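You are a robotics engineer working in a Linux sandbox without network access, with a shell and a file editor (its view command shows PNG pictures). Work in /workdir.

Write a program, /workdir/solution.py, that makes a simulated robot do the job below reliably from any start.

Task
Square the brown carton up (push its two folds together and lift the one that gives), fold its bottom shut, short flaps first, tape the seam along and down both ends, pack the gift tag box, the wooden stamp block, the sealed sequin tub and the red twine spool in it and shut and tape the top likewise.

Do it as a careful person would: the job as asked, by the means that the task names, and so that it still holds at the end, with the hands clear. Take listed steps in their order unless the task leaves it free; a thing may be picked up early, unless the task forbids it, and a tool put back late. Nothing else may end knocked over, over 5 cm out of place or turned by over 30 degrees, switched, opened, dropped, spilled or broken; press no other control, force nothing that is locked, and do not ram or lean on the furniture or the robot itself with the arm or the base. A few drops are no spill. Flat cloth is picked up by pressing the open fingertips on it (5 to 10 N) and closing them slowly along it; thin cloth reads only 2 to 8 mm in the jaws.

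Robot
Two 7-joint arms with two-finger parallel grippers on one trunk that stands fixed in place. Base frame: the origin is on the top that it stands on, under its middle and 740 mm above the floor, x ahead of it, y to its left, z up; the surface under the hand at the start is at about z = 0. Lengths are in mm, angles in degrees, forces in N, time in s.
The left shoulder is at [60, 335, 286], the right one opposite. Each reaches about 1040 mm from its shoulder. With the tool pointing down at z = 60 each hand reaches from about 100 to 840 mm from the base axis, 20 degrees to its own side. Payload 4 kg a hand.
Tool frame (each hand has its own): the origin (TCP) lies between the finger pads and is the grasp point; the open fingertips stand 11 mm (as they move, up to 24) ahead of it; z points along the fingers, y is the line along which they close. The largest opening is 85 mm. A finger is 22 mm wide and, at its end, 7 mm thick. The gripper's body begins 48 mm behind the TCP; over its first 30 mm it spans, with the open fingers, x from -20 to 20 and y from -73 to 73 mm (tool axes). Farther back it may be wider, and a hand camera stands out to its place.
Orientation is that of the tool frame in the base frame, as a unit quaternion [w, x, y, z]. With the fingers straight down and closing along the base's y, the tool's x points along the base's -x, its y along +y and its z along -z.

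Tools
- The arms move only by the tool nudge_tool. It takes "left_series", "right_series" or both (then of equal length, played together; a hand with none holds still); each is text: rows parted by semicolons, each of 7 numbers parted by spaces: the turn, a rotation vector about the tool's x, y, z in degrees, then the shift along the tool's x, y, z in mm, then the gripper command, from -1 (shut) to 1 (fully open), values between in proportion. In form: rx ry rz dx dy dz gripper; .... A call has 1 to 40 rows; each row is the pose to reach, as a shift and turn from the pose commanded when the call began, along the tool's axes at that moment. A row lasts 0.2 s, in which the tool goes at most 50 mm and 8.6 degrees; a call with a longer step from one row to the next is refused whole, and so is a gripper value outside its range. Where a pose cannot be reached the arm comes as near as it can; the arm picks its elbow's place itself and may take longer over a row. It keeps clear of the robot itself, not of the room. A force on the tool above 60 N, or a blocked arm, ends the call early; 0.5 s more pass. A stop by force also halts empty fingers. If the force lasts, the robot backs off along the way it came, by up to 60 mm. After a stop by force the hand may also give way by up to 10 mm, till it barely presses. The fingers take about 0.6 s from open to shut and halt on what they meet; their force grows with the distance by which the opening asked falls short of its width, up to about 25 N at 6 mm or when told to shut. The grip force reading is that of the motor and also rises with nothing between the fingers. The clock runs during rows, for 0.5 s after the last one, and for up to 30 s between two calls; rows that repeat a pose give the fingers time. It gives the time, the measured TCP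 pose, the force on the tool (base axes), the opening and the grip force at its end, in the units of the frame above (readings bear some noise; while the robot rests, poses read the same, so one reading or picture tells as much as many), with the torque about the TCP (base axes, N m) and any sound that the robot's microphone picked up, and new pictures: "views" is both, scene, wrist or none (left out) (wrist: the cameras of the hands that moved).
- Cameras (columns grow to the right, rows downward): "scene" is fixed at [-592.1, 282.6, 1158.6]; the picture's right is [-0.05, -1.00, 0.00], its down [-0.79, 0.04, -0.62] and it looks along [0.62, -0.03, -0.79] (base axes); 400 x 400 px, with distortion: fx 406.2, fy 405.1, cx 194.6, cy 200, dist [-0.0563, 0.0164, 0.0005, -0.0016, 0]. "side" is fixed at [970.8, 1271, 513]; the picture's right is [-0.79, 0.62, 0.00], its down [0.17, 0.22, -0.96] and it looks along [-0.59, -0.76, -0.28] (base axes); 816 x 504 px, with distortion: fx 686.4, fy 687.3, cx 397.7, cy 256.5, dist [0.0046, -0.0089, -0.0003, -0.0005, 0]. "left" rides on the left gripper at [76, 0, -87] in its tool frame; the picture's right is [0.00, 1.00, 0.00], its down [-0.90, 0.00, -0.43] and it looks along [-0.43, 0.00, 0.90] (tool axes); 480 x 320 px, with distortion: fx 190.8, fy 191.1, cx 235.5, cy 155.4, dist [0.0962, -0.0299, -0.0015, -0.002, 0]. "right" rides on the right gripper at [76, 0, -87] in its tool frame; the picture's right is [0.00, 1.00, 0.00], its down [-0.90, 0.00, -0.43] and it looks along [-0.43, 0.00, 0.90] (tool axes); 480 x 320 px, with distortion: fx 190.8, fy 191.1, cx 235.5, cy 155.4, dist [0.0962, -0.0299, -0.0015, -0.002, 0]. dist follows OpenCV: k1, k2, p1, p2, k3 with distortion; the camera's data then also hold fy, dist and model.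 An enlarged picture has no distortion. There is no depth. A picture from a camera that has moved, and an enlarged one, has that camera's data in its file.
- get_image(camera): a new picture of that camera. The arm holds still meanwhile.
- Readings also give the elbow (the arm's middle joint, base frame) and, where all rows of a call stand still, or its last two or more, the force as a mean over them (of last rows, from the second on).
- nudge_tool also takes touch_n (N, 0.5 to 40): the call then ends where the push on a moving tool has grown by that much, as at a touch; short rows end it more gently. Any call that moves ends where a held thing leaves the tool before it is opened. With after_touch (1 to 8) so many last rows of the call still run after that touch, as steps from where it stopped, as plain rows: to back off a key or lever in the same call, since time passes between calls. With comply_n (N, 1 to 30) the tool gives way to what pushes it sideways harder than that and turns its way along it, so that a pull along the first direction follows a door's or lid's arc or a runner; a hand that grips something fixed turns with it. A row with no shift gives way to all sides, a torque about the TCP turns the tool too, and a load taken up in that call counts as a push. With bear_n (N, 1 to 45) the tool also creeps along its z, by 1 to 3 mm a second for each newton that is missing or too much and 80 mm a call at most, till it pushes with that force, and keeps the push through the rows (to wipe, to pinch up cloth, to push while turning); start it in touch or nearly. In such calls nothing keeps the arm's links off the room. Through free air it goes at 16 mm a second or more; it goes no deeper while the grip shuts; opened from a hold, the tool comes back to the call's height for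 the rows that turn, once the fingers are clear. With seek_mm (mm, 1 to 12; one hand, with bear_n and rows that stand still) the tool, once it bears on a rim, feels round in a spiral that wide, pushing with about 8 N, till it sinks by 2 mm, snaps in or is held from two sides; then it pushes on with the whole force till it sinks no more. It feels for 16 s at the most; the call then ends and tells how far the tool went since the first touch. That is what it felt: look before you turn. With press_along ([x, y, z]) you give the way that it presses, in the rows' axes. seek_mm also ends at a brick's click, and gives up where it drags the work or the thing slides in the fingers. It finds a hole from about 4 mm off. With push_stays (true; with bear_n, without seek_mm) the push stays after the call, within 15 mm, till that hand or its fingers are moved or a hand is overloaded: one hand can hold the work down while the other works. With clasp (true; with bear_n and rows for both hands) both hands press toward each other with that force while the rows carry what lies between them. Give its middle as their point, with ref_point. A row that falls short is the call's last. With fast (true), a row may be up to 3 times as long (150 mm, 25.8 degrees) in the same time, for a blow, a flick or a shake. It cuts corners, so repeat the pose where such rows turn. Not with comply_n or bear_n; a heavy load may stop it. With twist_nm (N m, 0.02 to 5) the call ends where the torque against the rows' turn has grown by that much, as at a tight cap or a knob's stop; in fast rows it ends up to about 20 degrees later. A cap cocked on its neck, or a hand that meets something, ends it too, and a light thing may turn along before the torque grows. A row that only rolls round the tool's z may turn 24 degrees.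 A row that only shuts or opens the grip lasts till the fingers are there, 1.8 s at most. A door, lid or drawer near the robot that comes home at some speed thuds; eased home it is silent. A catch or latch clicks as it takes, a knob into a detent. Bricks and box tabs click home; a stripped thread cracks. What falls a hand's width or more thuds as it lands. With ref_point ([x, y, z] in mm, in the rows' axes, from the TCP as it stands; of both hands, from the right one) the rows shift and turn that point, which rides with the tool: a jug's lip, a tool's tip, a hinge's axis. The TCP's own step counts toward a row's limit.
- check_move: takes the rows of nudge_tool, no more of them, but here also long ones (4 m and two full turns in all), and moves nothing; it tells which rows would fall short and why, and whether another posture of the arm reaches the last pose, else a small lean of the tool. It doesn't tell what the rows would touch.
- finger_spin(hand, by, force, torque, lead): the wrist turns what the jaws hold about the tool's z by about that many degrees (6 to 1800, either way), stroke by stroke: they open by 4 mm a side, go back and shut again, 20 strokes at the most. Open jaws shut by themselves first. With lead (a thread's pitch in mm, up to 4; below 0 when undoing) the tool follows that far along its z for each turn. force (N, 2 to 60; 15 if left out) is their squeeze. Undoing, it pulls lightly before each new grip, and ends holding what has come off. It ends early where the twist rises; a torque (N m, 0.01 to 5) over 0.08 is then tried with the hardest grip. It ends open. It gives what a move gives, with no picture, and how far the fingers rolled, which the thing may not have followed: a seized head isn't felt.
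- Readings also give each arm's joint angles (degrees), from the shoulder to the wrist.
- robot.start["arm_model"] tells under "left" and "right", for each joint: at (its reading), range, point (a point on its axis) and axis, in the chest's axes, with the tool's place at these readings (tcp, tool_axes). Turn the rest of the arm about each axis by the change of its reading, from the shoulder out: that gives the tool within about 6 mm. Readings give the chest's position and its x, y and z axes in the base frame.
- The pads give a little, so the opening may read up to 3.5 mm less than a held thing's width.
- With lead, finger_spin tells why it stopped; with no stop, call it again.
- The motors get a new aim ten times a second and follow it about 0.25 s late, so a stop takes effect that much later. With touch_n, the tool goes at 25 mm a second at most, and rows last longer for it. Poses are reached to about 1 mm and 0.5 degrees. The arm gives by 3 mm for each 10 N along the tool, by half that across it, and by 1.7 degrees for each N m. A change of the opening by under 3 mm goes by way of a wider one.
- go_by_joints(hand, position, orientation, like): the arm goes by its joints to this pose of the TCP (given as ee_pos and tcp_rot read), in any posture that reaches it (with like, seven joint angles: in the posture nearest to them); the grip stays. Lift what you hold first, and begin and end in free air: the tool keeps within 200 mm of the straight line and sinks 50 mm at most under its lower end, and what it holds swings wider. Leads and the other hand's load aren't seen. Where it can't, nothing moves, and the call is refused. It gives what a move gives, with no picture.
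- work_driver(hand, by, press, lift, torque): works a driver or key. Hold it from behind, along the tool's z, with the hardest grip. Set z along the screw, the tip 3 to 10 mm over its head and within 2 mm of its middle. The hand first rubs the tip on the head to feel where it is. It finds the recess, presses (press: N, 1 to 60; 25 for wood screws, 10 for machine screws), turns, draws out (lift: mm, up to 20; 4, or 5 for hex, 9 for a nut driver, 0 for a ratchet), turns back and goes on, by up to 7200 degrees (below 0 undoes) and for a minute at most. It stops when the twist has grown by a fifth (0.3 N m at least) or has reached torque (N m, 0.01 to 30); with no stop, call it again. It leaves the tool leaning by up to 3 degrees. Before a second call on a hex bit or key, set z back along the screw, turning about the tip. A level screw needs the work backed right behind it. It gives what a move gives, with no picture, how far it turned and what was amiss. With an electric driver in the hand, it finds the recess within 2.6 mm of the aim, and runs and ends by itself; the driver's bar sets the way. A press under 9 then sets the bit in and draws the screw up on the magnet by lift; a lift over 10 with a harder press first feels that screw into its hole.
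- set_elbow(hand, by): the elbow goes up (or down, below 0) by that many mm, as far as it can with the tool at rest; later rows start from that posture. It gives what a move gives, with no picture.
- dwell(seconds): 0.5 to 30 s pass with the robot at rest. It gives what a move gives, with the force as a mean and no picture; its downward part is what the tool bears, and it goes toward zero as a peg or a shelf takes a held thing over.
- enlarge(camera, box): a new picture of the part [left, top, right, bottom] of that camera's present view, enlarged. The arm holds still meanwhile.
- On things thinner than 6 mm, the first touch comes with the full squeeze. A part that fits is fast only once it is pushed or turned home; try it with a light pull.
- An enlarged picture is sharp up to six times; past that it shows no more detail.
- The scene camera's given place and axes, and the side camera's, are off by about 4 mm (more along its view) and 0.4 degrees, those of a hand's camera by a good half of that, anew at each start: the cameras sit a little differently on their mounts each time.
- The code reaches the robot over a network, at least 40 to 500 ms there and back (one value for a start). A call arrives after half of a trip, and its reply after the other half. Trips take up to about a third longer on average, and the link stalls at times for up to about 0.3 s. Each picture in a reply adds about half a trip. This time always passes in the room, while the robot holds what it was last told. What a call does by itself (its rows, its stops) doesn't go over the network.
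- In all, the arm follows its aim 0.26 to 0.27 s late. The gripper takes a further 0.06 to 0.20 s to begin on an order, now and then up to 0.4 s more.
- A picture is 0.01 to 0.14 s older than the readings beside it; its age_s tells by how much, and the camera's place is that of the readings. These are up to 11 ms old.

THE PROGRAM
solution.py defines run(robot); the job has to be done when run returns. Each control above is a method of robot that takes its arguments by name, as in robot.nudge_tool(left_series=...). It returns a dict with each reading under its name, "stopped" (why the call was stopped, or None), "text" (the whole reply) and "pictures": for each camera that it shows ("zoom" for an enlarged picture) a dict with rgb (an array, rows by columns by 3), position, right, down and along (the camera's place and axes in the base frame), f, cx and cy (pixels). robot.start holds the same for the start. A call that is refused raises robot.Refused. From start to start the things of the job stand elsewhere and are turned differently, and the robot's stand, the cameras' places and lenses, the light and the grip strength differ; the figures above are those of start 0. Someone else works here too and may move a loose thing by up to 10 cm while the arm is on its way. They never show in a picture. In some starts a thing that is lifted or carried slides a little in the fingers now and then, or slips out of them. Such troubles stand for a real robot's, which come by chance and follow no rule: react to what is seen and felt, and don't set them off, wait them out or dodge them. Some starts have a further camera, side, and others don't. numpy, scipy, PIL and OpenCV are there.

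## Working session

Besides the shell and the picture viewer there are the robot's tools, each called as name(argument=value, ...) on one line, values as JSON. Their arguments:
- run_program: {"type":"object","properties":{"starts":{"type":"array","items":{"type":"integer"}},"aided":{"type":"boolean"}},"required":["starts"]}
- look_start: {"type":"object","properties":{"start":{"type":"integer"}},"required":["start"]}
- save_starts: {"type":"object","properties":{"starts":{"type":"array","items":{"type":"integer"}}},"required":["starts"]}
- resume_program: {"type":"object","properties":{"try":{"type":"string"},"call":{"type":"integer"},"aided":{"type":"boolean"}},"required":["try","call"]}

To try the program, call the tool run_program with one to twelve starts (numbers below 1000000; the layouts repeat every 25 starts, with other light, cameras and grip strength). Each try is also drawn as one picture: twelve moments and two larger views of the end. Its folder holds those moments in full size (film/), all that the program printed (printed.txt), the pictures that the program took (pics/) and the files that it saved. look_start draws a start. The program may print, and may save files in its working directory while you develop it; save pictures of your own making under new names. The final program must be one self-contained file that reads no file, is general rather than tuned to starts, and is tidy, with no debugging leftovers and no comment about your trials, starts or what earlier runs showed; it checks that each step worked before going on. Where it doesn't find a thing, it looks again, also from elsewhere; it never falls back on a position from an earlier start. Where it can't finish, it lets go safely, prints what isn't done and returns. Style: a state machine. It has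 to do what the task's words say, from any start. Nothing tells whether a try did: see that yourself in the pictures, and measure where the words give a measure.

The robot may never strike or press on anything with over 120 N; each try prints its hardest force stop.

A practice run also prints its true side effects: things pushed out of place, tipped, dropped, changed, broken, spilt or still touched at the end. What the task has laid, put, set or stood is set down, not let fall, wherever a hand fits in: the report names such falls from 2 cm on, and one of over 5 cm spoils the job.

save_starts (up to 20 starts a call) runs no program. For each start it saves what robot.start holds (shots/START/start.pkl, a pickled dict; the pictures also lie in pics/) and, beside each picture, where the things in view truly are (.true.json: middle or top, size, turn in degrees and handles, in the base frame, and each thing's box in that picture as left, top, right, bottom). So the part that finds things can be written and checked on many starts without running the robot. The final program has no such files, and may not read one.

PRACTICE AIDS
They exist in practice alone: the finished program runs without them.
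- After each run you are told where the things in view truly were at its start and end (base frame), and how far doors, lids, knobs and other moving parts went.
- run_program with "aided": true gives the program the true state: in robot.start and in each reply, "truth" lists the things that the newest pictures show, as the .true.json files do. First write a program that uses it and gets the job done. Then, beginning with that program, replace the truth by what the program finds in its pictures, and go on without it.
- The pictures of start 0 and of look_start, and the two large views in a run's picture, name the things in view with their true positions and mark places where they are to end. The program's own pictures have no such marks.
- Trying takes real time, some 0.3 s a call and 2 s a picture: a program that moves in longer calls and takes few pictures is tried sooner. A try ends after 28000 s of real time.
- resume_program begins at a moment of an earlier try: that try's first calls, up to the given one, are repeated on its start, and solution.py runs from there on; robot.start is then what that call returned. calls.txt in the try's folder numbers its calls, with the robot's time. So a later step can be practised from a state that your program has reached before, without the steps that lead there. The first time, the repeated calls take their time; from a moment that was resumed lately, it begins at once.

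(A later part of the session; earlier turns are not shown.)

```bash
cd /workdir && cat src/g_job.py | sed -n 1,520p
```

```text
# ---------------------------------------------------------------------------------------------- skills

class Worker:
    """What is known of the things on the bench, and the looks and moves that the states are made of."""

    def __init__(self, robot):
        self.rig = Rig(robot)
        self.left, self.right = self.rig.left, self.rig.right
        self.bench = self.leaflet = self.leaflet_goal = self.carton = self.tray = self.tray_home = None
        self.gun = self.gun_home = self.gun_rest = self.hold = self.lost = None
        self.lie, self.side, self.handled, self.clearings = LIES_FLAT, 0, False, None
        self.goods, self.items = {item.name: item for item in ITEMS}, {}     # how each stands, and where
        self.stance, self.opened, self.flaps = 'flat', 0.0, (0, 0, 0, 0)

    @property
    def floor(self):
        return Floor(self.bench, self.leaflet, [self.left.chain.base, self.right.chain.base])

    def furnish(self):
        """Tells the planner where things were last seen. Till the leaflet is found, the hands keep high."""
        scenery = self.rig.scenery = {}
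        self.rig.bench = self.bench
        if self.bench:
            scenery['room'] = room_solids(self.bench)
        if self.leaflet:
            scenery['leaflet'] = leaflet_solids(self.leaflet)
        else:
            scenery['unseen'] = [Spot((0, 0), 0).block((150, 900), (-900, 900), (0, 260), 'unseen')]
        if self.carton and self.stance in STANCES:
            scenery['carton'] = carton_solids(self.carton, self.stance)
        if self.gun:
            scenery['gun'] = gun_solids(self.gun, self.lie)
        for name, spot in self.items.items():
            scenery[name] = item_solids(self.goods[name], spot)

    # ------------------------------------------------------------------ looking

    def look(self, what, views, find):
        """Looks for a thing, view after view. A view is a hand, what it aims at and a choice of poses for it."""
        rig = self.rig
        for hand, target, poses in views:
            number = rig.best(hand, [[pose] for pose in poses], enough=30, least=5, ignoring=('other arm',))
            if number is None:
                continue
            position, orientation, _ = pose = poses[number]
            try:
                self.reach(hand, [pose], sight=Rod(target, position + orientation @ HAND_CAMERA, 70, 'sight'))
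            except NoWay:
                continue
            sight = rig.sight(hand)
            self.mind_leaflet(sight)
            found = find(sight)
            if found:
                return found
        raise Trouble(f'cannot find the {what}')

    def views_of(self, target, distance, hand=None, side=None, lean=0):
        """Views down on target, the nearer free hand's first; then from other sides and from farther off."""
        hands = [hand] if hand else [hand for hand in (self.left, self.right) if hand.load is None]
        hands.sort(key=lambda hand: norm(hand.chain.base - target))
        views = []
        for (turn, more), hand in itertools.product(((0, 0), (90, 70), (-90, 130)), hands):
            first, home = bearing(hand.pose[1][:, 0]) if side is None else side, bearing(hand.chain.base - target)
            turns = (0, 180, 25, -25, 155, -155) if lean else (0, 45, -45, 90, -90, 135, -135, 180)
            poses = [view_from(target, distance + more, first + turn / (3 if lean else 1) + by, lean) for by in turns]
            poses += [view_from(target, distance + more, home + turn / 3, far) for far in (15, 30)]
            views.append((hand, target, poses))
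        return views

    def views_round(self, first):
        """Views of all the bench, beginning with the part nearest to that spot."""
        places = sorted((self.bench.at(*part) for part in BENCH_PARTS), key=lambda place: norm(place - first.centre))
        return [view for number, place in enumerate(places) for view in self.views_of(place, 390)[:1 if number else 4]]

    def mind_leaflet(self, sight):
        """Notes where the leaflet is, if the picture shows that it is no longer where it was."""
        if self.leaflet and Match(sight, leaflet_model, self.leaflet).share < .3:
            found = find_leaflet(sight, self.leaflet)
            if found and not found.spot.near(self.leaflet, 15, 4):
                self.leaflet = found.spot
                self.furnish()

    def look_at_leaflet(self):
        views = self.views_of(self.leaflet.at(y=60, z=100), 400, side=self.bench.yaw + 90)
        self.leaflet = self.look('leaflet', views, lambda sight: find_leaflet(sight, self.leaflet, 160)).spot
        self.furnish()

    def look_at_sleeve(self, angles=(0,)):
        """Sees where the carton lies, and by how much it is opened, which only a slanting view tells."""
        if any(angles):
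            views = self.views_of(self.carton.at(-20, z=78), 400, side=self.carton.yaw, lean=22)
        else:
            views = self.views_of(self.carton.at(-60), 400)
        found = self.look('carton', views, lambda sight: find_sleeve(sight, self.carton, angles=angles))
        self.carton, self.opened = found.spot, found.shape[0]
        return self.carton

    def look_at_carton(self, other_stance=None):
        """Sees where the squared carton is and how its flaps stand, or that it is in the other stance."""
        def find(sight):
            finds = [(find_carton(sight, self.carton, stance, flaps), stance) for stance, flaps in chances]
            return max((find for find in finds if find[0]), key=lambda find: find[0].share, default=None)

        chances = [(self.stance, [min(rests, key=lambda rest: abs(rest - angle))
                                  for angle, rests in zip(self.flaps, FLAP_RESTS)])]
        if other_stance:
            chances.append(other_stance)
        views = self.views_of(self.carton.at(z=STANCES[self.stance][2]), 310)
        found, self.stance = self.look('carton', views, find)
        self.carton, self.flaps = found.spot, tuple(found.shape)
        self.furnish()
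        return self.carton

    def look_at_tray(self, wanted):
        """Sees where the tray is, and those of the wanted things that are on it or beside it."""
        def find(sight):
            found = find_tray(sight, self.tray) or find_tray(sight)
            for item in wanted if found else ():
                seen = find_item(sight, item, found.spot, 170)
                if seen:
                    self.items[item.name] = seen.spot
            return found

        views = self.views_of(self.tray.centre, 400) if self.tray else []
        self.tray = self.look('tray', views + self.views_round(self.bench), find).spot
        self.furnish()
        return self.tray

    def look_for_gun(self, views):
        """Sees where the tape gun is and how it lies."""
        guess, self.gun = None if side_up(self.lie) else self.gun, None
        found = self.look('tape gun', views, lambda sight: find_gun(sight, guess, self.handled))
        self.gun, self.lie, self.clearings = found.spot, tuple(found.shape) or LIES_FLAT, None
        self.furnish()

    def look_at_gun(self, hand):
        grip, middle = (*placed(gun_frame(self.gun, LIES_FLAT), GUN_GRIP), OPEN), self.gun.at(100)
        views = [(hand, middle, [shifted(grip, UP * height - self.gun.x * back) for back in (30, 70, 110)])
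                 for height in (190, 270)]
        self.look_for_gun(views * (not side_up(self.lie)) + self.views_of(middle, 400))

    # ------------------------------------------------------------------ small moves

    def rest(self, hand, later=(), rather=()):
        """Takes the hand to where it hangs high, clear of the later solids and rather far from the others as well."""
        rig, chain, shape, obstacles = self.rig, hand.chain, hand.shape(), self.rig.obstacles(hand)
        q = hand.q + rig.rng.normal(size=(8000, 7)) * rig.rng.uniform(0, 50, (8000, 1))
        worth = np.full(len(q), -math.inf)
        positions, orientations, _, _ = chain.forward(q)
        hanging = (abs(positions[:, 2] - 400) < 110) & (orientations[:, 2, 2] < -.75)
        fit = hanging & hand.usual(q) & (chain.slack(q) > 12)
        if hand.load is not None:
            fit &= self.bench.local(positions)[:, :2].max(1) < -80
        for some in np.array_split(np.flatnonzero(fit), 20):
            gaps = chain.gaps(q[some], shape, [*rather, *later, *obstacles]).min(2)
            room, berth = gaps[len(rather):].min(0), gaps[:len(rather) + len(later)].min(0, initial=160)
            ways = np.linspace(hand.q, q[some], 6)[1:-1]
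            barred = np.min([chain.clearance(way, shape, obstacles) for way in ways], 0, initial=0)
            gains = np.minimum(room, 50) + barred + .25 * berth - .15 * norm(q[some] - hand.q, axis=1)
            worth[some] = np.where(room > 10, gains, -math.inf)
        best = worth.argmax()
        if worth[best] > -math.inf:
            rig.travel(hand, [(positions[best], orientations[best])], like=q[best])
        return worth[best] > -math.inf

    def reach(self, hand, poses, ignoring=(), sight=None, **options):
        """Takes the hand to the first of the poses, with the other arm out of their way and out of its sight."""
        rig, chain, other = self.rig, hand.chain, self.rig.other(hand)
        alone, together = (rig.rate(hand, poses, (*ignoring, *more), **options) for more in (['other arm'], []))

        def make_room():
            return any(self.rest(other, [chain.swept(chain.through(q, poses), hand.shape())] + [sight] * bool(sight),
                                 [chain.swept(np.linspace(hand.q, q, 12), hand.shape())]) for q, _ in alone[:12:3])

        cramped = alone and (not together or together[0][1] < min(alone[0][1] - 2, 35))
        if cramped or sight and other.chain.gaps(other.q, other.shape(), [sight])[0].min() < 0:
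            make_room()
        try:
            rig.travel(hand, poses, ignoring=ignoring, **options)
        except NoWay:
            if not make_room():
                raise
            rig.travel(hand, poses, ignoring=ignoring, **options)

    def reach_both(self, paths, ignoring=()):
        """Takes both hands to the first of their poses, in postures from which they can follow the rest together."""
        left, right = self.rig.pair(paths, ignoring)
        self.reach(self.left, paths[self.left][:1], ignoring, like=left)
        self.rig.travel(self.right, paths[self.right][:1], ignoring=(*ignoring, 'other arm'), like=right)

    def reach_flaps(self, poses_for):
        """Takes each hand over its flap. Its poses depend on its side, 1 for the left, and on its spin. Gives them."""
        paths = {}
        for hand, side in ((self.left, 1), (self.right, -1)):
            choices = [poses_for(side, spin) for spin in (0, 45, -45, 90, -90)]
            choices = [[shifted(poses[0], UP * 70), *poses] for poses in choices]
            paths[hand] = self.rig.choose(hand, choices, ignoring=('carton', 'other arm'))
        self.reach_both(paths, ('carton',))
        return paths

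    def rise(self, hand, by):
        self.rig.go(hand, shifted(hand.pose, UP * by))

    def back_off(self, hand):
        """Lets go of what the fingers only pinch, and lifts the hand clear of all things."""
        rig = self.rig
        if hand.load is None and hand.width > hand.opening + 1.5:
            rig.grip(hand, min(hand.width + 14, OPEN))
        solids = [solid for solid in sum(rig.scenery.values(), []) if solid.name != 'unseen']
        height = next((by for by in range(0, 300, 20) if hand.pose[0][2] + by > 110
                       and hand_room(shifted(hand.pose, UP * by), hand.width, solids) > 25), 100)
        ways = [[hand.pose, shifted(hand.pose, UP * height - hand.pose[1][:, 2] * back)] for back in (0, 40)]
        things = 'carton', 'handle', 'gun', 'leaflet', 'unseen', *self.items
        number = rig.best(hand, ways, enough=5, like=hand.q, ignoring=things)
        if height and number is not None:
            rig.go(hand, ways[number][1], touch_n=15)

    def feel_bench(self, hand, pose):
        """Lowers the fingertips to the bench under the pose, and leaves them just over it."""
        self.rig.go(hand, shifted(pose, UP * 8))
        if not self.rig.go(hand, shifted(pose, UP * -14), touch_n=2):
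            raise Trouble('the fingertips do not meet the bench')
        self.rig.go(hand, shifted(hand.measured, UP * 1.5))

    def press(self, hand, direction, force, stiffness):
        """Shifts the hand along direction till it pushes with about that force. Gives the shift."""
        total = 0.0
        for _ in range(6):
            missing = force + hand.force @ direction
            if abs(missing) < .2 * force:
                return total
            step = np.clip(missing / stiffness, -6, 6)
            pose = shifted(hand.pose, direction * step)
            self.rig.go(hand, pose, pose, pose, mm=3)
            total += step
        if -hand.force @ direction < .5 * force:
            raise Trouble(f'the {hand.name} hand meets nothing to press on')
        return total

    def set_down(self, hand, pose, depth):
        """Lowers the load through the pose till it stands, not just brushes something. Gives how far over the pose."""
        height = math.inf
        for _ in range(4):
            if not self.rig.go(hand, shifted(pose, UP * -depth), touch_n=4):
                return math.inf
            last, height = height, hand.measured[0][2] - pose[0][2]
            print('set', True, height)  # dev
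            if abs(height) < 3 or height > last - 2:
                break
        return height

    def hold_down(self, hand, force):
        """Leaves the hand pressing down with that force while the other one works."""
        self.rig.go(hand, *[hand.pose] * 8, bear_n=force, press_along=(-UP @ hand.pose[1]).tolist(), push_stays=True)
        if hand.force[2] < .6 * force:
            raise Trouble(f'the {hand.name} hand has no hold on the carton')

    def draw_flap(self, hand, poses):
        """Bears on a flap's edge at the first of the poses and draws it through the rest."""
        rig = self.rig
        rig.go(hand, shifted(poses[0], UP * 10))
        if not rig.go(hand, shifted(poses[0], UP * -10), touch_n=3):
            raise Trouble('the fingertips miss the edge of the flap')
        sink = hand.pose[0][2] - poses[0][0][2] - self.press(hand, -UP, 12, 2.5)
        rig.go(hand, *[shifted(pose, UP * sink) for pose in poses], mm=4)

    # ------------------------------------------------------------------ sliding and carrying

    def reach_to_slide(self, hands, way, grips, ignoring):
        """Takes a hand over one of the grips on a thing. Gives it and its poses as far along the way as it can go."""
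        for count, hand in itertools.product(range(len(way), 1, -2), hands):
            choices = []
            for grip in grips:
                poses = [grip_pose(spot, *grip) for spot in way[:count]]
                choices.append([shifted(poses[0], UP * 110), *poses, shifted(poses[-1], UP * 110)])
            number = self.rig.best(hand, choices, enough=12, least=4, ignoring=('other arm', *ignoring))
            if number is not None:
                self.reach(hand, choices[number], ignoring=ignoring)
                return hand, choices[number][1:-1]
        raise Trouble('no hand can slide it')

    def drag(self, hands, way, points):
        """Slides the carton along the way, pressing on it at one of the points."""
        rig = self.rig
        grips = [(point, turn, OPEN) for point, turn in itertools.product(points, (0, -45, -90, 45, 180, 135))]
        hand, poses = self.reach_to_slide(hands, way, grips, ('carton',))
        if not rig.go(hand, shifted(poses[0], UP * -8), touch_n=6) or hand.pose[0][2] > poses[0][0][2] + 22:
            raise Trouble('the fingertips do not meet the carton where it was seen')
        rig.go(hand, *[hand.pose] * 4, bear_n=10)
        sunk = UP * (hand.pose[0][2] - poses[0][0][2])
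        rig.go(hand, *[shifted(pose, sunk) for pose in poses[1:]], mm=15, deg=3, bear_n=10)
        self.rise(hand, 110)
        self.carton = way[len(poses) - 1]
        self.furnish()

    @staticmethod
    def item_ways(item, spot):
        """The hand's ways down on an item that stands there, those with the least turn toward the carton first."""
        facing = bearing(packing_poses(STATION, item, item.place)[0][1][:, 0])
        sides = sorted(spot.yaw + np.arange(0, 360, item.symmetry or 30), key=lambda side: abs(wrap(side - facing)))
        grips = [(*item.grip(Spot(spot.centre, side), TRAY_FLOOR), item.size[1] + 16) for side in sides]
        return [[shifted(grip, UP * 110), grip] for grip in grips]

    def slide_tray(self, goal):
        """Pinches the tray's rim and slides the tray to goal."""
        rig, hand, tray = self.rig, self.left, self.tray
        carton = self.carton.outline(*(FLAT if self.stance == 'flat' else STANDING))
        way = self.floor.way(TRAY, tray, goal, [carton, *self.floor.posts])
        pull = unit(tray.local(goal.centre) + 1e-6)
        half_x, half_y = TRAY[0][1] - 2, TRAY[1][1] - 2
        rim = [(side * half_x, y, 90) for side in (1, -1) for y in np.linspace(-110, 110, 9)]
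        rim += [(x, side * half_y, 0) for side in (1, -1) for x in np.linspace(-70, 70, 5)]
        rim.sort(key=lambda point: abs(point[0] * pull[1] - point[1] * pull[0]) - .2 * (point[:2] @ pull[:2]))
        solids = [solid for name in self.items for solid in rig.scenery[name]]
        grips = [((x, y, TRAY_FLOOR + 2.5), turn + flip, 24) for x, y, turn in rim for flip in (0, 180)]
        grips = [grip for least, most in ((11, math.inf), (3, 11)) for grip in grips
                 if least < hand_room(grip_pose(tray, *grip), 24, solids) <= most]
        _, poses = self.reach_to_slide([hand], way, grips, tuple(self.items))
        goal = way[len(poses) - 1]
        rig.go(hand, shifted(poses[0], UP * 70))
        if rig.go(hand, poses[0], touch_n=8) and hand.pose[0][2] > poses[0][0][2] + 3:
            raise Trouble('the fingers land on something beside the rim')
        rig.grip(hand, SHUT)
        if not 1.2 < hand.width < 9:
            raise Trouble('the rim is not in the fingers')
        rig.go(hand, *[pose[:2] for pose in poses[1:]], mm=12, deg=3)
        rig.grip(hand, 24)
        self.rise(hand, 110)
        self.tray, self.items = goal, {name: goal.along_with(tray, spot) for name, spot in self.items.items()}
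        self.furnish()

    def carry_carton(self, stance):
        """Lifts the carton between the fingertips and sets it down at the station, in that stance.

        To roll it by a quarter turn about its length, both hands spin about their own axes.
        """
        rig, hands, carton = self.rig, (self.left, self.right), self.carton
        spin = SPIN * (stance != self.stance)
        low, down = STANCES[self.stance][0], STANCES[stance][0]
        high = ROLL_HEIGHT if spin else low + 12
        drift = ROLL_DRIFT * bool(spin)
        goal, firsts, paths = STATION.moved(*-drift[:2]), [], {}

        def play(*stops, **options):
            poses = [[clasp_pose(spot, side, height, first + turn, gap) for spot, height, turn, gap in stops]
                     for side, first in zip((1, -1), firsts)]
            return rig.move(dict(zip(hands, poses)), **options)

        def squeeze():
            return (self.left.force - self.right.force) @ carton.x / 2

        way = [(carton, low + 110, 0, 30), (carton, low, 0, 18), (carton, low, 0, 0), (carton, high, 0, 0)]
        way += [(goal, high, turn, 0) for turn in sweep(0, spin * 1.08, 8)]
        way += [(goal, down, spin, 0), (goal, down, spin, 20), (goal, down + 110, spin, 40)]
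        for hand, side in zip(hands, (1, -1)):
            starts = (-55, -45, -70, -85, -100) if spin else (0, 45, -45, 90, -90)
            choices = [[clasp_pose(spot, side, height, first + turn, gap) for spot, height, turn, gap in way]
                       for first in starts]
            paths[hand] = rig.choose(hand, choices, ignoring=('carton', 'other arm'))
            firsts.append(next(first for first, poses in zip(starts, choices) if poses is paths[hand]))
        self.reach_both(paths, ('carton',))
        if play(way[1], touch_n=5):
            raise Trouble('the hands land on the carton')
        gap = -1.0
        for _ in range(5):
            play((carton, low, 0, gap), mm=5)
            if squeeze() > 6.5:
                break
            gap -= min(3.0, (8 - squeeze()) / 2)
        else:
            raise Trouble('the hands find no hold on the carton')
        self.carton = STATION
        play((carton, high, 0, gap), *[(goal, high, turn, gap) for turn in sweep(0, spin, 8)], mm=15)
        for _ in range(2 * bool(spin and squeeze() > 3)):
            tilt = find_tilt(rig.sight(self.left), STATION, high + drift[2], stance)
            print('tilt', tilt, 'spin', spin, 'squeeze', squeeze())  # dev
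            if abs(tilt) < 1.5:
                break
            spin = min(spin - tilt * SPIN / 90, SPIN * 1.08)
            play((goal, high, spin, gap))
        if squeeze() > 3:
            high = down - drift[2] - 6
            play((goal, high + 16, spin, gap), mm=15)
            play((goal, high, spin, gap), mm=4)
        play((goal, high, spin, 20), mm=5)
        play((goal, high + 110, spin, 40))

    # ------------------------------------------------------------------ handling the tape gun

    def work_area(self):
        return [STATION.outline((-170, 170), (-130, 150)), self.tray.outline(*TRAY)]

    def gun_way(self, hand, hold, spot, lie, least):
        """The hand's way up from the gun that lies so at that spot, or None if no way leaves that much room."""
        if norm(spot.centre - hand.chain.base) > 680:
            return None
        ways = gun_lifts(spot, lie, hold)[:1 if least > 0 else None]
        bench = self.bench.block(*BENCH, (-200, -12), 'bench')
        ignoring = ('handle', 'other arm') if spot is self.gun else ('handle', 'gun', 'other arm')
        number = self.rig.best(hand, ways, least, least, ignoring=ignoring, shape=hand_balls(52), later=[bench])
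        return None if number is None else ways[number]

    def within_reach(self, hand, spot):
        return bool(self.gun_way(hand, GUN_GRIP, spot, LIES_FLAT, -10))

    def gun_place(self, hand, side, hold):
        """Where the hand is to lay the gun: where it belongs, or else where it is easily taken up again."""
        goal, lie = self.gun_rest or self.gun_home, GUN_TURNED[side]
        if not side and self.gun_way(hand, hold, goal, lie, -10):
            return goal
        self.clearings = self.clearings or self.floor.clearings(GUN_ROLLING, goal, self.work_area())
        rests, takers = lie if side_up(lie) else LIES_FLAT, (self.left, self.right)
        return next((spot for spot in self.clearings if self.gun_way(hand, hold, spot, lie, 10)
                     and any(self.gun_way(taker, GUN_GRIP, spot, rests, 15) for taker in takers)), None)

    def gun_grasps(self, hands):
        """Each hand, side of the gun and lean with which it can be taken up and laid down again, the best first."""
        upper, offered = side_up(self.lie), []
        grasps = [(0, 36), (0, 20)] * bool(upper) + [(upper, lean) for lean in (50, 25, 0)]
        for least, (side, lean), hand in itertools.product((10, 0, -10) if upper else (-10,), grasps, hands):
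            if (hand, side, lean) not in offered and (side == upper or least >= 0) \
                    and self.gun_way(hand, gun_hold(side, lean), self.gun, self.lie, least) \
                    and self.gun_place(hand, side, gun_hold(side)):
                offered.append((hand, side, lean))
                yield offered[-1]

    def lift_gun(self, hand, side=0, lean=50):
        """Takes the gun up. Its weight turns it in the fingers till the handle rests on the palm."""
        rig, lifts = self.rig, gun_lifts(self.gun, self.lie, gun_hold(side, lean))
        grip = lifts[0][0]
        near = shifted(grip, UP * 50 if side == side_up(self.lie) else grip[1][:, 2] * -50)
        way = [(*shifted(near, UP * 60), 52), near, grip, shifted(grip, UP * 160)]
        self.reach(hand, way, ignoring=('handle', 'gun'))
        if not self.handled and self.gun.near(self.gun_home, 40, 15):
            self.gun_home = self.gun
        self.handled = True
        rig.go(hand, near)
        if rig.go(hand, grip, touch_n=8) and norm(hand.pose[0] - grip[0]) > 6:
            raise Trouble('the fingers land on the tape gun')
        rig.grip(hand, SHUT)
        if abs(hand.width - HANDLE[side % 2]) > 5:
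            raise Trouble('the handle is not in the fingers')
        self.side, self.hold, self.gun = side, gun_hold(side), None
        hand.load, hand.weight = gun_in_hand(self.hold), GUN_WEIGHT
        self.furnish()
        rig.go(hand, *rig.choose(hand, lifts, enough=15, least=-30, like=hand.q)[1:], mm=15)
        if side:
            rig.wait(3)
            self.gun_has_slid(hand)

    def gun_has_slid(self, hand):
        """Sees how the gun sits in the fingers, and notes it if that has changed."""
        hold = find_hold(self.rig.sight(hand), hand.measured, self.side, self.hold)
        if not hold or norm((ROLLER - hold[0]) @ hold[1] - (ROLLER - self.hold[0]) @ self.hold[1]) < 11:
            return False
        hand.load, self.hold = gun_in_hand(hold), hold
        return True

    def lay_gun(self, hand):
        """Lays the gun down: flat, or as near to that as the hand's hold on it allows."""
        rig, lie, spot = self.rig, GUN_TURNED[self.side], self.gun_place(hand, self.side, self.hold)
        if not spot:
            raise NoWay('there is no room for the tape gun')
        ways, tipped = [way[::-1] for way in gun_lifts(spot, lie, self.hold)], bool(self.side)
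        later = [self.bench.block(*BENCH, (-200, -25), 'bench')] * tipped
        *down, grip = rig.choose(hand, ways, enough=15, least=-30, ignoring=('other arm',), later=later)
        self.reach(hand, down + [grip] * tipped, later=later)
        rig.go(hand, *down[1:], mm=20)
        rig.go(hand, shifted(grip, UP * -50), touch_n=3 if tipped else 5)
        hand.load, hand.weight, self.hold, self.gun, self.lie = None, 0.0, None, spot, lie
        rig.grip(hand, 52)
        away = shifted(hand.pose, hand.pose[1][:, 2] * -70 * tipped)
        rig.go(hand, away, shifted(away, UP * 110), mm=20 if tipped else 45)
        self.furnish()


# ---------------------------------------------------------------------------------------------- the job

class Job(Worker):
    """The state machine. Each state is a method that returns the name of the next one."""

    # How often a state may be entered before the job has got any further.
    VISITS = collections.defaultdict(lambda: 8, review=32, survey=4, seek_gun=4, seek_item=3)

    def __init__(self, robot):
        super().__init__(robot)
        self.done = []
        self.tilt, self.aside, self.former, self.parking = 0, None, None, None
        self.strokes, self.unchecked = 0, False

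    def run(self, state='survey'):
        visits = collections.Counter()
        while state:
            stage = state, self.stance, len(self.done)
            visits[stage] += 1
            if visits[stage] > self.VISITS[state]:
                state = 'give_up'
            try:
                state = self.enter(state)
            except Trouble as trouble:
                print(f'{state}: {trouble}')
                state = 'recover'

    def enter(self, state):
        return getattr(self, state)()

    def to_pack(self):
        return [item for item in self.goods.values() if item.name not in self.done]

    def leaflet_in_way(self):
        places = [STATION.outline(*STANDING)] + ([self.tray_home.outline(*TRAY)] if 'top' in self.done else [])
        return any(apart(place, self.leaflet.outline(*LEAFLET))
                   < min(apart(place, self.leaflet_goal.outline(*LEAFLET)) - 10, 40) for place in places)

    # ------------------------------------------------------------------ states: deciding and recovering

    def review(self):
        """Sees what has come of the carton, and names the step that is due."""
        if self.hold:
            return 'put_gun_down'
```

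```bash
cd /workdir && sed -n 520,1045p src/g_job.py
```

```text
            return 'put_gun_down'
        if self.left.load is not None:
            return 'stow'
        if not self.leaflet:
            return 'survey'
        if self.stance in STANCES and 'top' not in self.done:
            self.look_at_carton(self.former)
            self.former = None
        if self.leaflet_in_way():
            return 'shift_leaflet'
        if not self.gun:
            return 'seek_gun'
        step = self.due()
        astray = step != 'take_gun' and not self.gun.near(self.gun_rest or self.gun_home, 30, 15)
        return 'bring_gun' if astray or side_up(self.lie) else step

    def due(self):
        if 'top' in self.done:
            return 'make_way'
        if self.unchecked:
            return 'check_tape'
        if self.stance == 'flat':
            return 'clear_tray'
        if self.stance not in SHUTTING or SHUTTING[self.stance] in self.done:
            return 'roll'
        if not self.carton.near(STATION, 22, 9):
            return 'centre_carton'
        if self.stance == 'upright' and self.to_pack():
            return 'seek_item' if self.lost else 'pick'
        if min(self.flaps[:2]) < 55:
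            return 'splay_long' if 3.5 < max(self.flaps[2:]) < 30 else 'fold_short'
        return 'fold_long' if min(self.flaps[2:]) < 35 else 'take_gun'

    def recover(self):
        """After trouble: gets the hands clear, and sees whether the leaflet still stands where it did."""
        for hand in (self.left, self.right):
            if hand.load is not None and hand.width < EMPTY:
                self.lost = Spot(hand.measured[0] + hand.measured[1] @ hand.load[:, :3].mean(0), 0)
                hand.load, hand.weight, self.hold = None, 0.0, None
            self.back_off(hand)
        if self.leaflet and self.left.load is None and self.right.load is None:
            self.look_at_leaflet()
        return 'review'

    def give_up(self):
        """Sets down what the hands hold, takes them clear and tells what is left."""
        for hand in (self.left, self.right):
            try:
                if hand.weight:
                    self.lay_gun(hand)
                elif hand.load is not None:
                    self.rig.go(hand, shifted(hand.pose, -UP * hand.pose[0][2]), touch_n=4)
                    hand.load = None
                self.back_off(hand)
            except Trouble as trouble:
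                print(f'giving up: {trouble}')
        steps_left = [text for step, text in STEPS.items() if step not in self.done]
        print('Not done:', '; '.join(steps_left))

    def finish(self):
        self.rest(self.left)
        self.rest(self.right)
        print('The carton is packed, shut and taped.')

    # ------------------------------------------------------------------ states: getting ready

    def survey(self):
        """Finds the bench, then the leaflet, the flat carton and the tray on it."""
        left, feet = self.left, vec(self.left.chain.base, self.right.chain.base)
        self.furnish()
        self.rise(left, max(0, 380 - left.pose[0][2]))
        if not self.bench:
            views = self.views_of(feet[0] + vec(360, 90, 0), 530, left, 100)
            self.bench = self.look('bench', views, lambda sight: find_bench(sight, feet)).spot
            self.furnish()
        middle = self.bench.moved(np.mean(BENCH[0]), np.mean(BENCH[1]))
        views = self.views_of(middle.at(y=90), 520, left, middle.yaw + 90) + self.views_round(middle.moved(y=-10))
        seen = {}

        def find(sight):
            for name, finder in (('leaflet', find_leaflet), ('carton', find_sleeve)):
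                seen[name] = seen.get(name) or finder(sight, middle, 330)
            return all(seen.values())

        self.look('leaflet and the carton', views, find)
        self.leaflet, self.carton = seen['leaflet'].spot, seen['carton'].spot
        self.leaflet_goal = leaflet_place(self.leaflet)
        self.furnish()
        return 'review'

    def shift_leaflet(self):
        """Pinches the leaflet's board and slides it to where it leaves room for the work."""
        rig, leaflet, goal = self.rig, self.leaflet, self.leaflet_goal
        choices = [[(grip[0] - grip[1][:, 2] * 48, grip[1], 44), grip, end, shifted(end, end[1][:, 2] * -48)]
                   for grip, end in zip(leaflet_grips(leaflet), leaflet_grips(goal))]
        options = [(hand, rig.best(hand, choices, least=4, ignoring=('leaflet', 'other arm')))
                   for hand in (self.right, self.left)]
        hand, number = next((option for option in options if option[1] is not None), (None, None))
        if hand is None:
            raise NoWay('no hand can take hold of the leaflet')
        _, grip, end, away = choices[number]
        self.reach(hand, choices[number], ignoring=('leaflet',))
        if rig.go(hand, grip, touch_n=3):
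            raise Trouble('the fingers land on the leaflet')
        rig.grip(hand, SHUT)
        print('board', hand.width, hand.force)  # dev
        rig.go(hand, end, mm=6, deg=2)
        print('board', hand.width, hand.force)  # dev
        rig.grip(hand, 44)
        rig.go(hand, away, mm=15)
        self.leaflet = goal
        self.furnish()
        self.look_at_leaflet()
        return 'review'

    def seek_gun(self):
        views = self.views_of(self.lost.centre, 390) if self.lost else []
        self.look_for_gun(views + self.views_round(self.lost or self.bench.moved(BENCH[0][0])))
        self.gun_home, self.lost = self.gun_home or self.gun, None
        return 'review'

    def clear_tray(self):
        """Slides the tray out of the way of the work, until it is seen to be."""
        def suits(goal):
            return all(self.rig.best(self.left, self.item_ways(self.goods[name], goal.along_with(tray, spot)), 8, 8,
                                     ignoring=('other arm', *self.items), later=carton_solids(STATION, 'upright'))
                       is not None for name, spot in self.items.items())

        tray = self.look_at_tray(ITEMS)
        self.tray_home = self.tray_home or tray
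        if not self.parking or not self.parking.near(tray, 25, 8):
            self.parking = self.floor.parking(tray, self.carton, suits)
        if self.parking.near(tray, 25, 8):
            return 'place_flat'
        self.slide_tray(self.parking)
        return 'clear_tray'

    def place_flat(self):
        """Slides the flat carton to where there is room to open it, until it is seen to be there."""
        flat = self.look_at_sleeve((0, 30, 55, 80) if self.opened > 8 else (0,))
        if self.leaflet_in_way():
            return 'shift_leaflet'
        goal = self.floor.flat_place()
        if self.opened > 8 or flat.near(goal, 18, 4) and apart(flat.outline(*FLAT), self.floor.leaflet) > 5:
            return 'square_up'
        way = self.floor.way(FLAT, flat, goal, [self.tray.outline(*TRAY)])
        points = (-60, 0), (-160, 0), (20, 0), (70, 0), (0, -70), (0, 70), (70, -70), (-160, -70), (-160, 70)
        self.drag((self.right, self.left), way, [(x, y, 8) for x, y in points])
        return 'place_flat'

    # ------------------------------------------------------------------ states: the carton

    def square_up(self):
        """Pushes the folds together, lifts the one that gives and folds the carton past square, as it springs back."""
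        rig, left, right, flat = self.rig, self.left, self.right, self.carton
        slide = np.clip(flat.local(STATION.at(x=55))[0], -135, 0)
        ajar = self.opened * (self.opened > 8)
        route = [(ajar, 0, 0), (40, 0, 0), (58, 20, .2 * slide), (90, 38, .4 * slide),
                 (FOLD_PAST, FOLD_PAST - 88, slide)]
        if ajar:
            route[1:] = [(ajar + 24, 3, 0), *[stage for stage in route if stage[0] > ajar + 34]]
        lowering = [fold_poses(flat, 116, tipped, slide)[0] for tipped in sweep(34, 1, 3)]
        start = fold_poses(flat, *route[0])
        over = [shifted(pose, flat.x * side * 14 + UP * 130) for pose, side in zip(start, (1, -1))]
        end = lowering[-1], shifted(fold_poses(flat, 116, 36, slide)[1], flat.x * -50)
        self.reach_both(dict(zip((left, right), zip(over, *[fold_poses(flat, *stage) for stage in route], end))))
        self.feel_bench(left, shifted(start[0], flat.x * 14))
        if ajar:
            rig.go(right, shifted(start[1], flat.x * -14), mm=15)
        else:
            self.feel_bench(right, shifted(start[1], flat.x * -14))
        rig.go(left, shifted(left.pose, flat.x * -14), mm=6)
        if not rig.go(right, shifted(right.pose, flat.x * 40), touch_n=2 if ajar else 6):
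            raise Trouble('the fingertips do not meet the fold')
        flat, self.opened = flat.moved(x=BITE), 45

        def follow(*corners):
            stages = np.concatenate([np.linspace(a, b, int(np.abs(np.subtract(b, a)).max() / 4) + 2)[1:]
                                     for a, b in zip(corners, corners[1:])])
            rig.move(dict(zip((left, right), zip(*[fold_poses(flat, *stage, BITE) for stage in stages]))))

        if not ajar:
            low = right.pose
            rig.go(right, *[low] * 10, shifted(low, UP * 54), mm=3, bear_n=33, press_along=(flat.x @ low[1]).tolist())
            follow((22, 0, 0), route[1])
            if -right.force @ flat.x > 24:
                raise Trouble('the fold did not give')
            del route[0]
        self.carton = flat.moved(x=slide / 2)
        follow(*route)
        if -right.force @ flat.x < 3:
            raise Trouble('the carton has slipped from between the hands')
        rig.wait(6)
        follow(route[-1], (116, 36, slide))
        lowering = [shifted(pose, flat.x * BITE) for pose in lowering]
        rig.move({left: lowering, right: steps(right.pose, shifted(right.pose, flat.x * -50), len(lowering))})
        rig.go(left, shifted(left.pose, flat.x * 25 + UP * 15), shifted(left.pose, flat.x * 60 + UP * 180), mm=25)
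        self.carton = flat.moved(x=slide)
        return 'check_square'

    def check_square(self):
        self.rig.scenery['carton'] = carton_solids(self.carton, 'tube')
        sleeve = self.look_at_sleeve((88, 60))
        print('opened', self.opened)  # dev
        if self.opened < 66:
            return 'square_up'
        self.carton, self.stance = sleeve.moved(x=-SHORT_WALL / 2 * cos(self.opened)), 'tube'
        self.done.append('square')
        self.furnish()
        return 'roll'

    def roll(self):
        """Turns the carton on by a quarter turn about its length."""
        stances = list(STANCES)
        after = stances[stances.index(self.stance) + 1]
        former, self.former = (self.stance, (90,) * 4 if self.stance == 'bottom up' else (0,) * 4), (after, (0,) * 4)
        self.carry_carton(after)
        self.stance, self.flaps, self.former = after, (0,) * 4, former
        self.furnish()
        return 'review'

    def centre_carton(self):
        self.carry_carton(self.stance)
        self.furnish()
        return 'review'

    def splay_long(self):
        """Bends both long flaps outward at once, so that the short ones pass between them."""
        middle, firsts = STANCES[self.stance][0], dict(zip((1, -1), np.clip(self.flaps[2:], 0, 25) + 20))
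        paths = self.reach_flaps(lambda side, spin: splay_poses(self.carton, middle, side, spin, firsts[side]))
        if not self.rig.move(paths, mm=10, touch_n=12):
            self.rig.wait(4)
        self.rig.move({hand: [shifted(hand.pose, UP * 70)] for hand in paths}, mm=20)
        self.look_at_carton()
        return 'fold_short'

    def fold_short(self):
        """Folds both short flaps in at once, so that the carton stays where it is."""
        rig, hands = self.rig, (self.left, self.right)
        carton, middle, last = self.carton, STANCES[self.stance][0], SHORT_FLAP_PAST[self.stance]
        paths = self.reach_flaps(lambda side, spin: short_flap_poses(carton, middle, side, spin, last))
        jammed = rig.move(paths, mm=20, touch_n=12)
        if not jammed:
            rig.wait(7)
            self.flaps = (81, 81, *self.flaps[2:])
        rig.move({hand: [shifted(hand.pose, UP * up + carton.x * side * out) for up, out in ((50, 15), (120, 90))]
                  for hand, side in zip(hands, (1, -1))}, mm=20)
        if jammed:
            self.look_at_carton()
        return 'splay_long' if jammed else 'review'

    def fold_long(self):
        """The left hand holds the short flaps down till the right has folded a long flap over them; then the other."""
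        rig, left, right = self.rig, self.left, self.right
        carton, middle, back = self.carton, STANCES[self.stance][0], self.flaps[3]
        standing = back < 35
        choices = []
        for x, lean, camera in itertools.product((-55, -75), (-115, -150), (-90, 90)):
            orientation = leaning(heading(carton.yaw + lean), 16, camera=heading(carton.yaw + camera))
            edge = edge_poses(carton, middle, x, orientation, back, 42) if standing else []
            over = long_flap_poses(carton, middle, -1, x, orientation, 55 if standing else 35, 68)
            choices.append([shifted([*edge, *over][0], UP * 40), *edge, *over])
        poses = rig.choose(right, choices, ignoring=('carton', 'other arm'), enough=12)
        if standing:
            above, astride = astride_pose(carton, middle, 105), astride_pose(carton, middle, -10)
            posture, _ = rig.pair({left: [above, astride, astride], right: [*poses[:2], poses[-1]]}, ('carton',))
            self.reach(left, [above, astride], ignoring=('carton',), like=posture)
            rig.go(left, astride_pose(carton, middle, 45))
            rig.go(left, astride, mm=10)
            poses = rig.choose(right, choices, ignoring=('carton',), enough=12)
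            rig.travel(right, poses, ignoring=('carton', 'other hand'))
            self.draw_flap(right, poses[1:-4])
        else:
            self.reach(right, poses, ignoring=('carton',))
        rig.go(right, *poses[-4 if standing else 1:], mm=6)
        self.flaps = (*self.flaps[:3], 53)
        if standing:
            self.rise(left, 115)
        x = carton.local(right.pose[0] + right.pose[1][:, 2] * tip_reach(SHUT))[0]
        rig.go(right, *long_flap_poses(carton, middle, -1, x, right.pose[1], 70, 92))
        self.press(right, -UP, 12, 2)
        front = long_flap_poses(carton, middle, 1, -5, leaning(carton.x, 25), min(self.flaps[2], 45) - 26, 92)
        rig.travel(left, [shifted(front[0], UP * 55), *front], ignoring=('carton', 'other hand'))
        rig.go(left, *front, mm=20)
        self.flaps = 81, 81, 53, 53
        self.press(left, -UP, 8, 2)
        rig.wait(5)
        rig.move({hand: [shifted(hand.pose, UP * 30 + carton.y * side * 25),
                         shifted(hand.pose, UP * 100 + (carton.x * 50 + carton.y * 25) * side)]
                  for hand, side in ((left, 1), (right, -1))}, mm=20)
        return 'review'

    # ------------------------------------------------------------------ states: taping

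    def stroke_tilt(self, hold):
        """How far back the tape gun has to tilt for the left arm to run it over the carton, or None if it cannot."""
        strokes = [stroke_poses(self.carton, STANCES[self.stance][0] + LID, tilt, hold) for tilt in range(9)]
        return self.rig.best(self.left, strokes, enough=9, least=0, ignoring=('carton', 'other arm'),
                             like=STROKE_POSTURES, shape=np.r_[hand_balls(HANDLE[0]), gun_in_hand(hold)])

    def take_gun(self):
        """The left hand takes the tape gun up, once it lies within its reach."""
        if self.stroke_tilt(GUN_GRIP) is None:
            return 'centre_carton'
        if not self.within_reach(self.left, self.gun):
            if not self.within_reach(self.left, self.gun_rest or self.gun_home):
                self.gun_rest = self.floor.nearest_free(GUN, HANDOVER, self.work_area())
            return 'bring_gun'
        self.look_at_gun(self.left)
        if side_up(self.lie):
            return 'bring_gun'
        self.lift_gun(self.left)
        return 'hold_seam'

    def bring_gun(self):
        """Takes the tape gun up to lay it where it belongs, within the other hand's reach, or the right way up."""
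        goal = self.gun_rest or self.gun_home
        hands = sorted((self.left, self.right), key=lambda hand: not self.within_reach(hand, goal))
        self.look_at_gun(hands[0])
        for hand, side, lean in self.gun_grasps(hands):
            try:
                self.lift_gun(hand, side, lean)
                return 'put_gun_down'
            except NoWay:
                if hand.weight:
                    raise
                self.back_off(hand)
        raise NoWay('no hand can take the tape gun up')

    def hold_seam(self):
        """The left hand brings the gun to the carton, and the right one presses both long flaps down."""
        rig, hand = self.rig, self.right
        carton, lid = self.look_at_carton(), STANCES[self.stance][0] + LID
        self.tilt = self.stroke_tilt(self.hold)
        if self.tilt is None:
            return 'put_gun_down'
        stroke = stroke_poses(carton, lid, self.tilt, self.hold)
        print('tilt', self.tilt)  # dev
        self.reach(self.left, stroke, ignoring=('carton',), like=STROKE_POSTURES)
        if self.gun_has_slid(self.left):
            return 'hold_seam'
        choices = [[seam_pose(carton, lid + 100, OPEN), seam_pose(carton, lid, 30),
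                    *[aside_pose(carton, lid + height, lean, turn) for height in (25, 0)]]
                   for lean, turn in ((25, 0), (25, 30), (25, 60), (20, 45), (20, 70))]
        later = [self.left.chain.swept(self.left.chain.through(self.left.q, stroke[:-1]), self.left.shape())]
        poses = rig.choose(hand, choices, enough=10, ignoring=('carton', 'other arm'), later=later)
        self.aside = poses[-1]
        rig.travel(hand, poses, ignoring=('carton', 'other arm'), later=later)
        rig.go(hand, seam_pose(carton, lid + 55, OPEN))
        rig.go(hand, *[seam_pose(carton, lid + height, opening)
                       for height, opening in zip(np.linspace(50, -4, 12), np.linspace(OPEN, 34, 12))])
        self.hold_down(hand, 24)
        return 'tape'

    def tape(self):
        """Runs the gun up one end wall, along the seam and down the other end wall, and cuts the tape."""
        rig, left, right, carton = self.rig, self.left, self.right, self.carton
        lid = STANCES[self.stance][0] + LID
        wall, top = HALF_LENGTH + ROLLER_RADIUS, lid + ROLLER_RADIUS

        def roller(*points, **options):
            return rig.go(left, *[roller_pose(carton, *point, self.tilt, self.hold) for point in points], **options)

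        rig.heard.clear()
        roller((-wall - 14, lid - TAIL, -30))
        if not roller((-wall + 16, lid - TAIL, -30), touch_n=3):
            raise Trouble('the roller does not meet the carton')
        near = (left.pose[0] - roller_pose(carton, 0, lid - TAIL, -30, self.tilt, self.hold)[0]) @ carton.x
        touch = near
        near += self.press(left, carton.x, 8, .8)
        print('wall', touch, near)  # dev
        roller((near, lid - 5, -30), (near, top, -26), (near + 9, top, -22), mm=5, deg=2)
        top -= self.press(left, -UP, 10, 3.5)
        roller((-65, top, -10), mm=5, deg=2)
        print('top', top - lid, rig.heard)  # dev
        if 'rip' not in rig.heard:
            raise Trouble('the tape does not take')

        rig.go(right, shifted(right.measured, UP * 25), shifted(self.aside[:2], UP * 25))
        rig.grip(right, SHUT)
        rig.go(right, shifted(self.aside, UP * -6), mm=8)
        self.hold_down(right, 24)

        far = near + 2 * wall - 6
        roller((0, top, 0), mm=8, deg=3)
        rig.elbow_to(left, STROKE_ELBOW)
        roller((50, top, 10), (far - 14, top, 40), mm=8, deg=3)
        roller((far - 3, top, 45), (far, lid, 48), (far - 3, lid - 8, 48), mm=4, deg=3)
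        far -= 3
        far -= self.press(left, -carton.x, 9, .9)
        print('far', far, rig.heard)  # dev
        roller((far, lid - TAIL, 48), mm=5)
        roller((far + 3, lid - TAIL, 32), deg=3)
        roller((far + 45, lid - 35, 35), (far + 70, lid + 50, 35), mm=20)
        print(rig.heard)  # dev
        rig.go(right, shifted(right.pose, UP * 25), shifted(right.pose, UP * 80 - carton.x * 70))
        self.flaps, self.strokes, self.unchecked = (81, 81, 90, 90), self.strokes + 1, True
        self.reach(left, [roller_pose(carton, -150, lid + 70, -15, self.tilt, self.hold)], like=STROKE_POSTURES)
        return 'put_gun_down'

    def put_gun_down(self):
        hand = self.left if self.left.weight else self.right
        self.lay_gun(hand)
        self.look_at_gun(hand)
        return 'review'

    def check_tape(self):
        """Looks at each end of the carton: the tape has to lie along the seam and down the end wall."""
        carton, lid = self.carton, STANCES[self.stance][0] + LID
        sound = min(self.flaps[2:]) > 75
        for hand, side in ((self.left, 1), (self.right, -1)):
            corner = carton.at(side * HALF_LENGTH, 0, lid)
            seam = carton.place([(side * x, 0, lid + 2) for x in range(0, 105, 8)])
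            tail = carton.place([(side * (HALF_LENGTH + 2), 0, lid - down) for down in range(8, 37, 4)])
            poses = [view_from(corner, distance, carton.yaw + 90 - side * turn, lean)
                     for lean, turn, distance in itertools.product((30, 20), (90, 65, 115), (250, 200))]
            sight = self.look('end of the carton', [(hand, corner, poses)], lambda sight: sight)
            print('taped', side, [taped(sight, points, carton.y * 48) for points in (seam, tail)])  # dev
            sound = sound and all(taped(sight, points, carton.y * 48) for points in (seam, tail))
        self.unchecked = False
        if not sound:
            print(f'check_tape: the tape is not seen all along the {SHUTTING[self.stance]} seam and down its ends')
        if sound or self.strokes > 2 and min(self.flaps[2:]) > 75:
            self.done.append(SHUTTING[self.stance])
            self.strokes, self.gun_rest = 0, None if 'top' in self.done else self.gun_rest
        return 'review'

    # ------------------------------------------------------------------ states: packing and tidying

    def seek_item(self):
        """Looks for the next thing, which has fallen or is not where it was. If it fell into the carton, it stays."""
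        item, inside = next(item for item in ITEMS if item.name not in self.done), self.carton.outline(*STANDING)
        others = inside, self.gun.outline(*GUN), self.leaflet.outline((-200, 200), (-55, 90))

        def possible(point):
            return self.bench.local(point)[:2].max() < -15 and all(apart(disc(point, 1), other) > 0 for other in others)

        def seen(views):
            return self.look(item.name, views, lambda sight: find_fallen(sight, item, possible))

        over_carton = apart(disc(self.lost.centre, 10), inside) < 0
        views = self.views_of(self.lost.centre, 400)[:2] + self.views_round(self.lost)[:1 if over_carton else None]
        try:
            found, _ = seen(views)
            found, self.goods[item.name] = seen(self.views_of(found.spot.at(z=40), 300))
            self.items[item.name] = found.spot
        except Trouble:
            if not over_carton:
                raise
            self.done.append(item.name)
        self.lost = None
        self.furnish()
        return 'review'

    def pick(self):
        """Takes the next thing up from the tray."""
        rig, hand, item = self.rig, self.left, self.to_pack()[0]
        guess = self.lost = self.items.get(item.name) or self.tray
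        views = self.views_of(guess.at(z=item.size[2]), 260, hand)
        spot = self.look(item.name, views, lambda sight: find_item(sight, item, guess, 200)).spot
        self.items[item.name] = spot
        self.furnish()
        names, ways = tuple(self.items), self.item_ways(item, spot)
        others = [solid for name in ('carton', *names) if name != item.name for solid in rig.scenery[name]]
        ways.sort(key=lambda way: -min(8, hand_room(way[1], way[1][2], others)) // 2)
        above, grip = rig.choose(hand, ways, ignoring=(*names, 'other arm'), enough=12)
        self.reach(hand, [above, grip], ignoring=names)
        seen = find_item(rig.sight(hand), item, spot)
        if not seen or not seen.spot.near(spot, 8):
            return 'pick'
        grip = shifted(grip, (seen.spot.centre - spot.centre) * .7)
        rig.go(hand, shifted(grip, UP * 55))
        if rig.go(hand, grip, touch_n=6) and hand.pose[0][2] > grip[0][2] + 7:
            raise Trouble(f'the fingers land on something beside the {item.name}')
        rig.grip(hand, SHUT)
        print('width', hand.width)  # dev
        if abs(hand.width - item.size[1]) > 6:
            raise Trouble(f'the {item.name} is not in the fingers')
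        hand.load, self.lost = item.in_hand(), None
        del self.items[item.name]
        self.furnish()
        rig.go(hand, above[:2], mm=25)
        return 'stow'

    def stow(self):
        """Sets the thing that the left hand holds down in the carton."""
        rig, hand, item = self.rig, self.left, self.to_pack()[0]
        places = [(item.place + by, 5) for by in (0, -5, 4)]
        places += [(x, CEILING - FLOOR - item.support - item.size[2]) for x in (item.place, -20, 20, -70, 70)
                   if abs(x) + item.size[0] / 2 < HALF_LENGTH]
        for place, leeway in places:
            over, inside, near, down = packing_poses(self.carton, item, place)
            self.reach(hand, [over, inside, near, down], ignoring=('carton',), shape=hand_balls(item.size[1]))
            rig.go(hand, inside, near, touch_n=6)
            if self.set_down(hand, down, 14 + item.support) < leeway:
                break
            rig.go(hand, shifted(hand.pose, UP * 20), over, mm=25)
            self.look_at_carton()
        else:
            raise Trouble(f'the {item.name} does not come to stand')
        hand.load = None
        rig.grip(hand, item.size[1] + 12)
        rig.go(hand, shifted(hand.pose, UP * 45), inside, over, mm=25)
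        self.done.append(item.name)
        return 'review'

    def make_way(self):
        """Slides the finished carton off the tray's own place, until it is seen to be."""
        carton, tray = self.look_at_carton(), self.tray.outline(*TRAY)
        goal = self.floor.nearest_free(STANDING, carton, [hull(np.r_[tray, self.tray_home.outline(*TRAY)])])
        if goal.near(carton, 8, 8):
            return 'return_tray'
        way = self.floor.way(STANDING, carton, goal, [tray, *self.floor.posts])
        self.drag((self.left, self.right), way, [(x, 0, 2 * LID + 3) for x in (0, 40, -40)])
        return 'make_way'

    def return_tray(self):
        if self.look_at_tray([]).near(self.tray_home, 15, 8):
            self.done.append('tidy')
            return 'finish'
        self.slide_tray(self.tray_home)
        return 'return_tray'


def run(robot):
    Job(robot).run()
```

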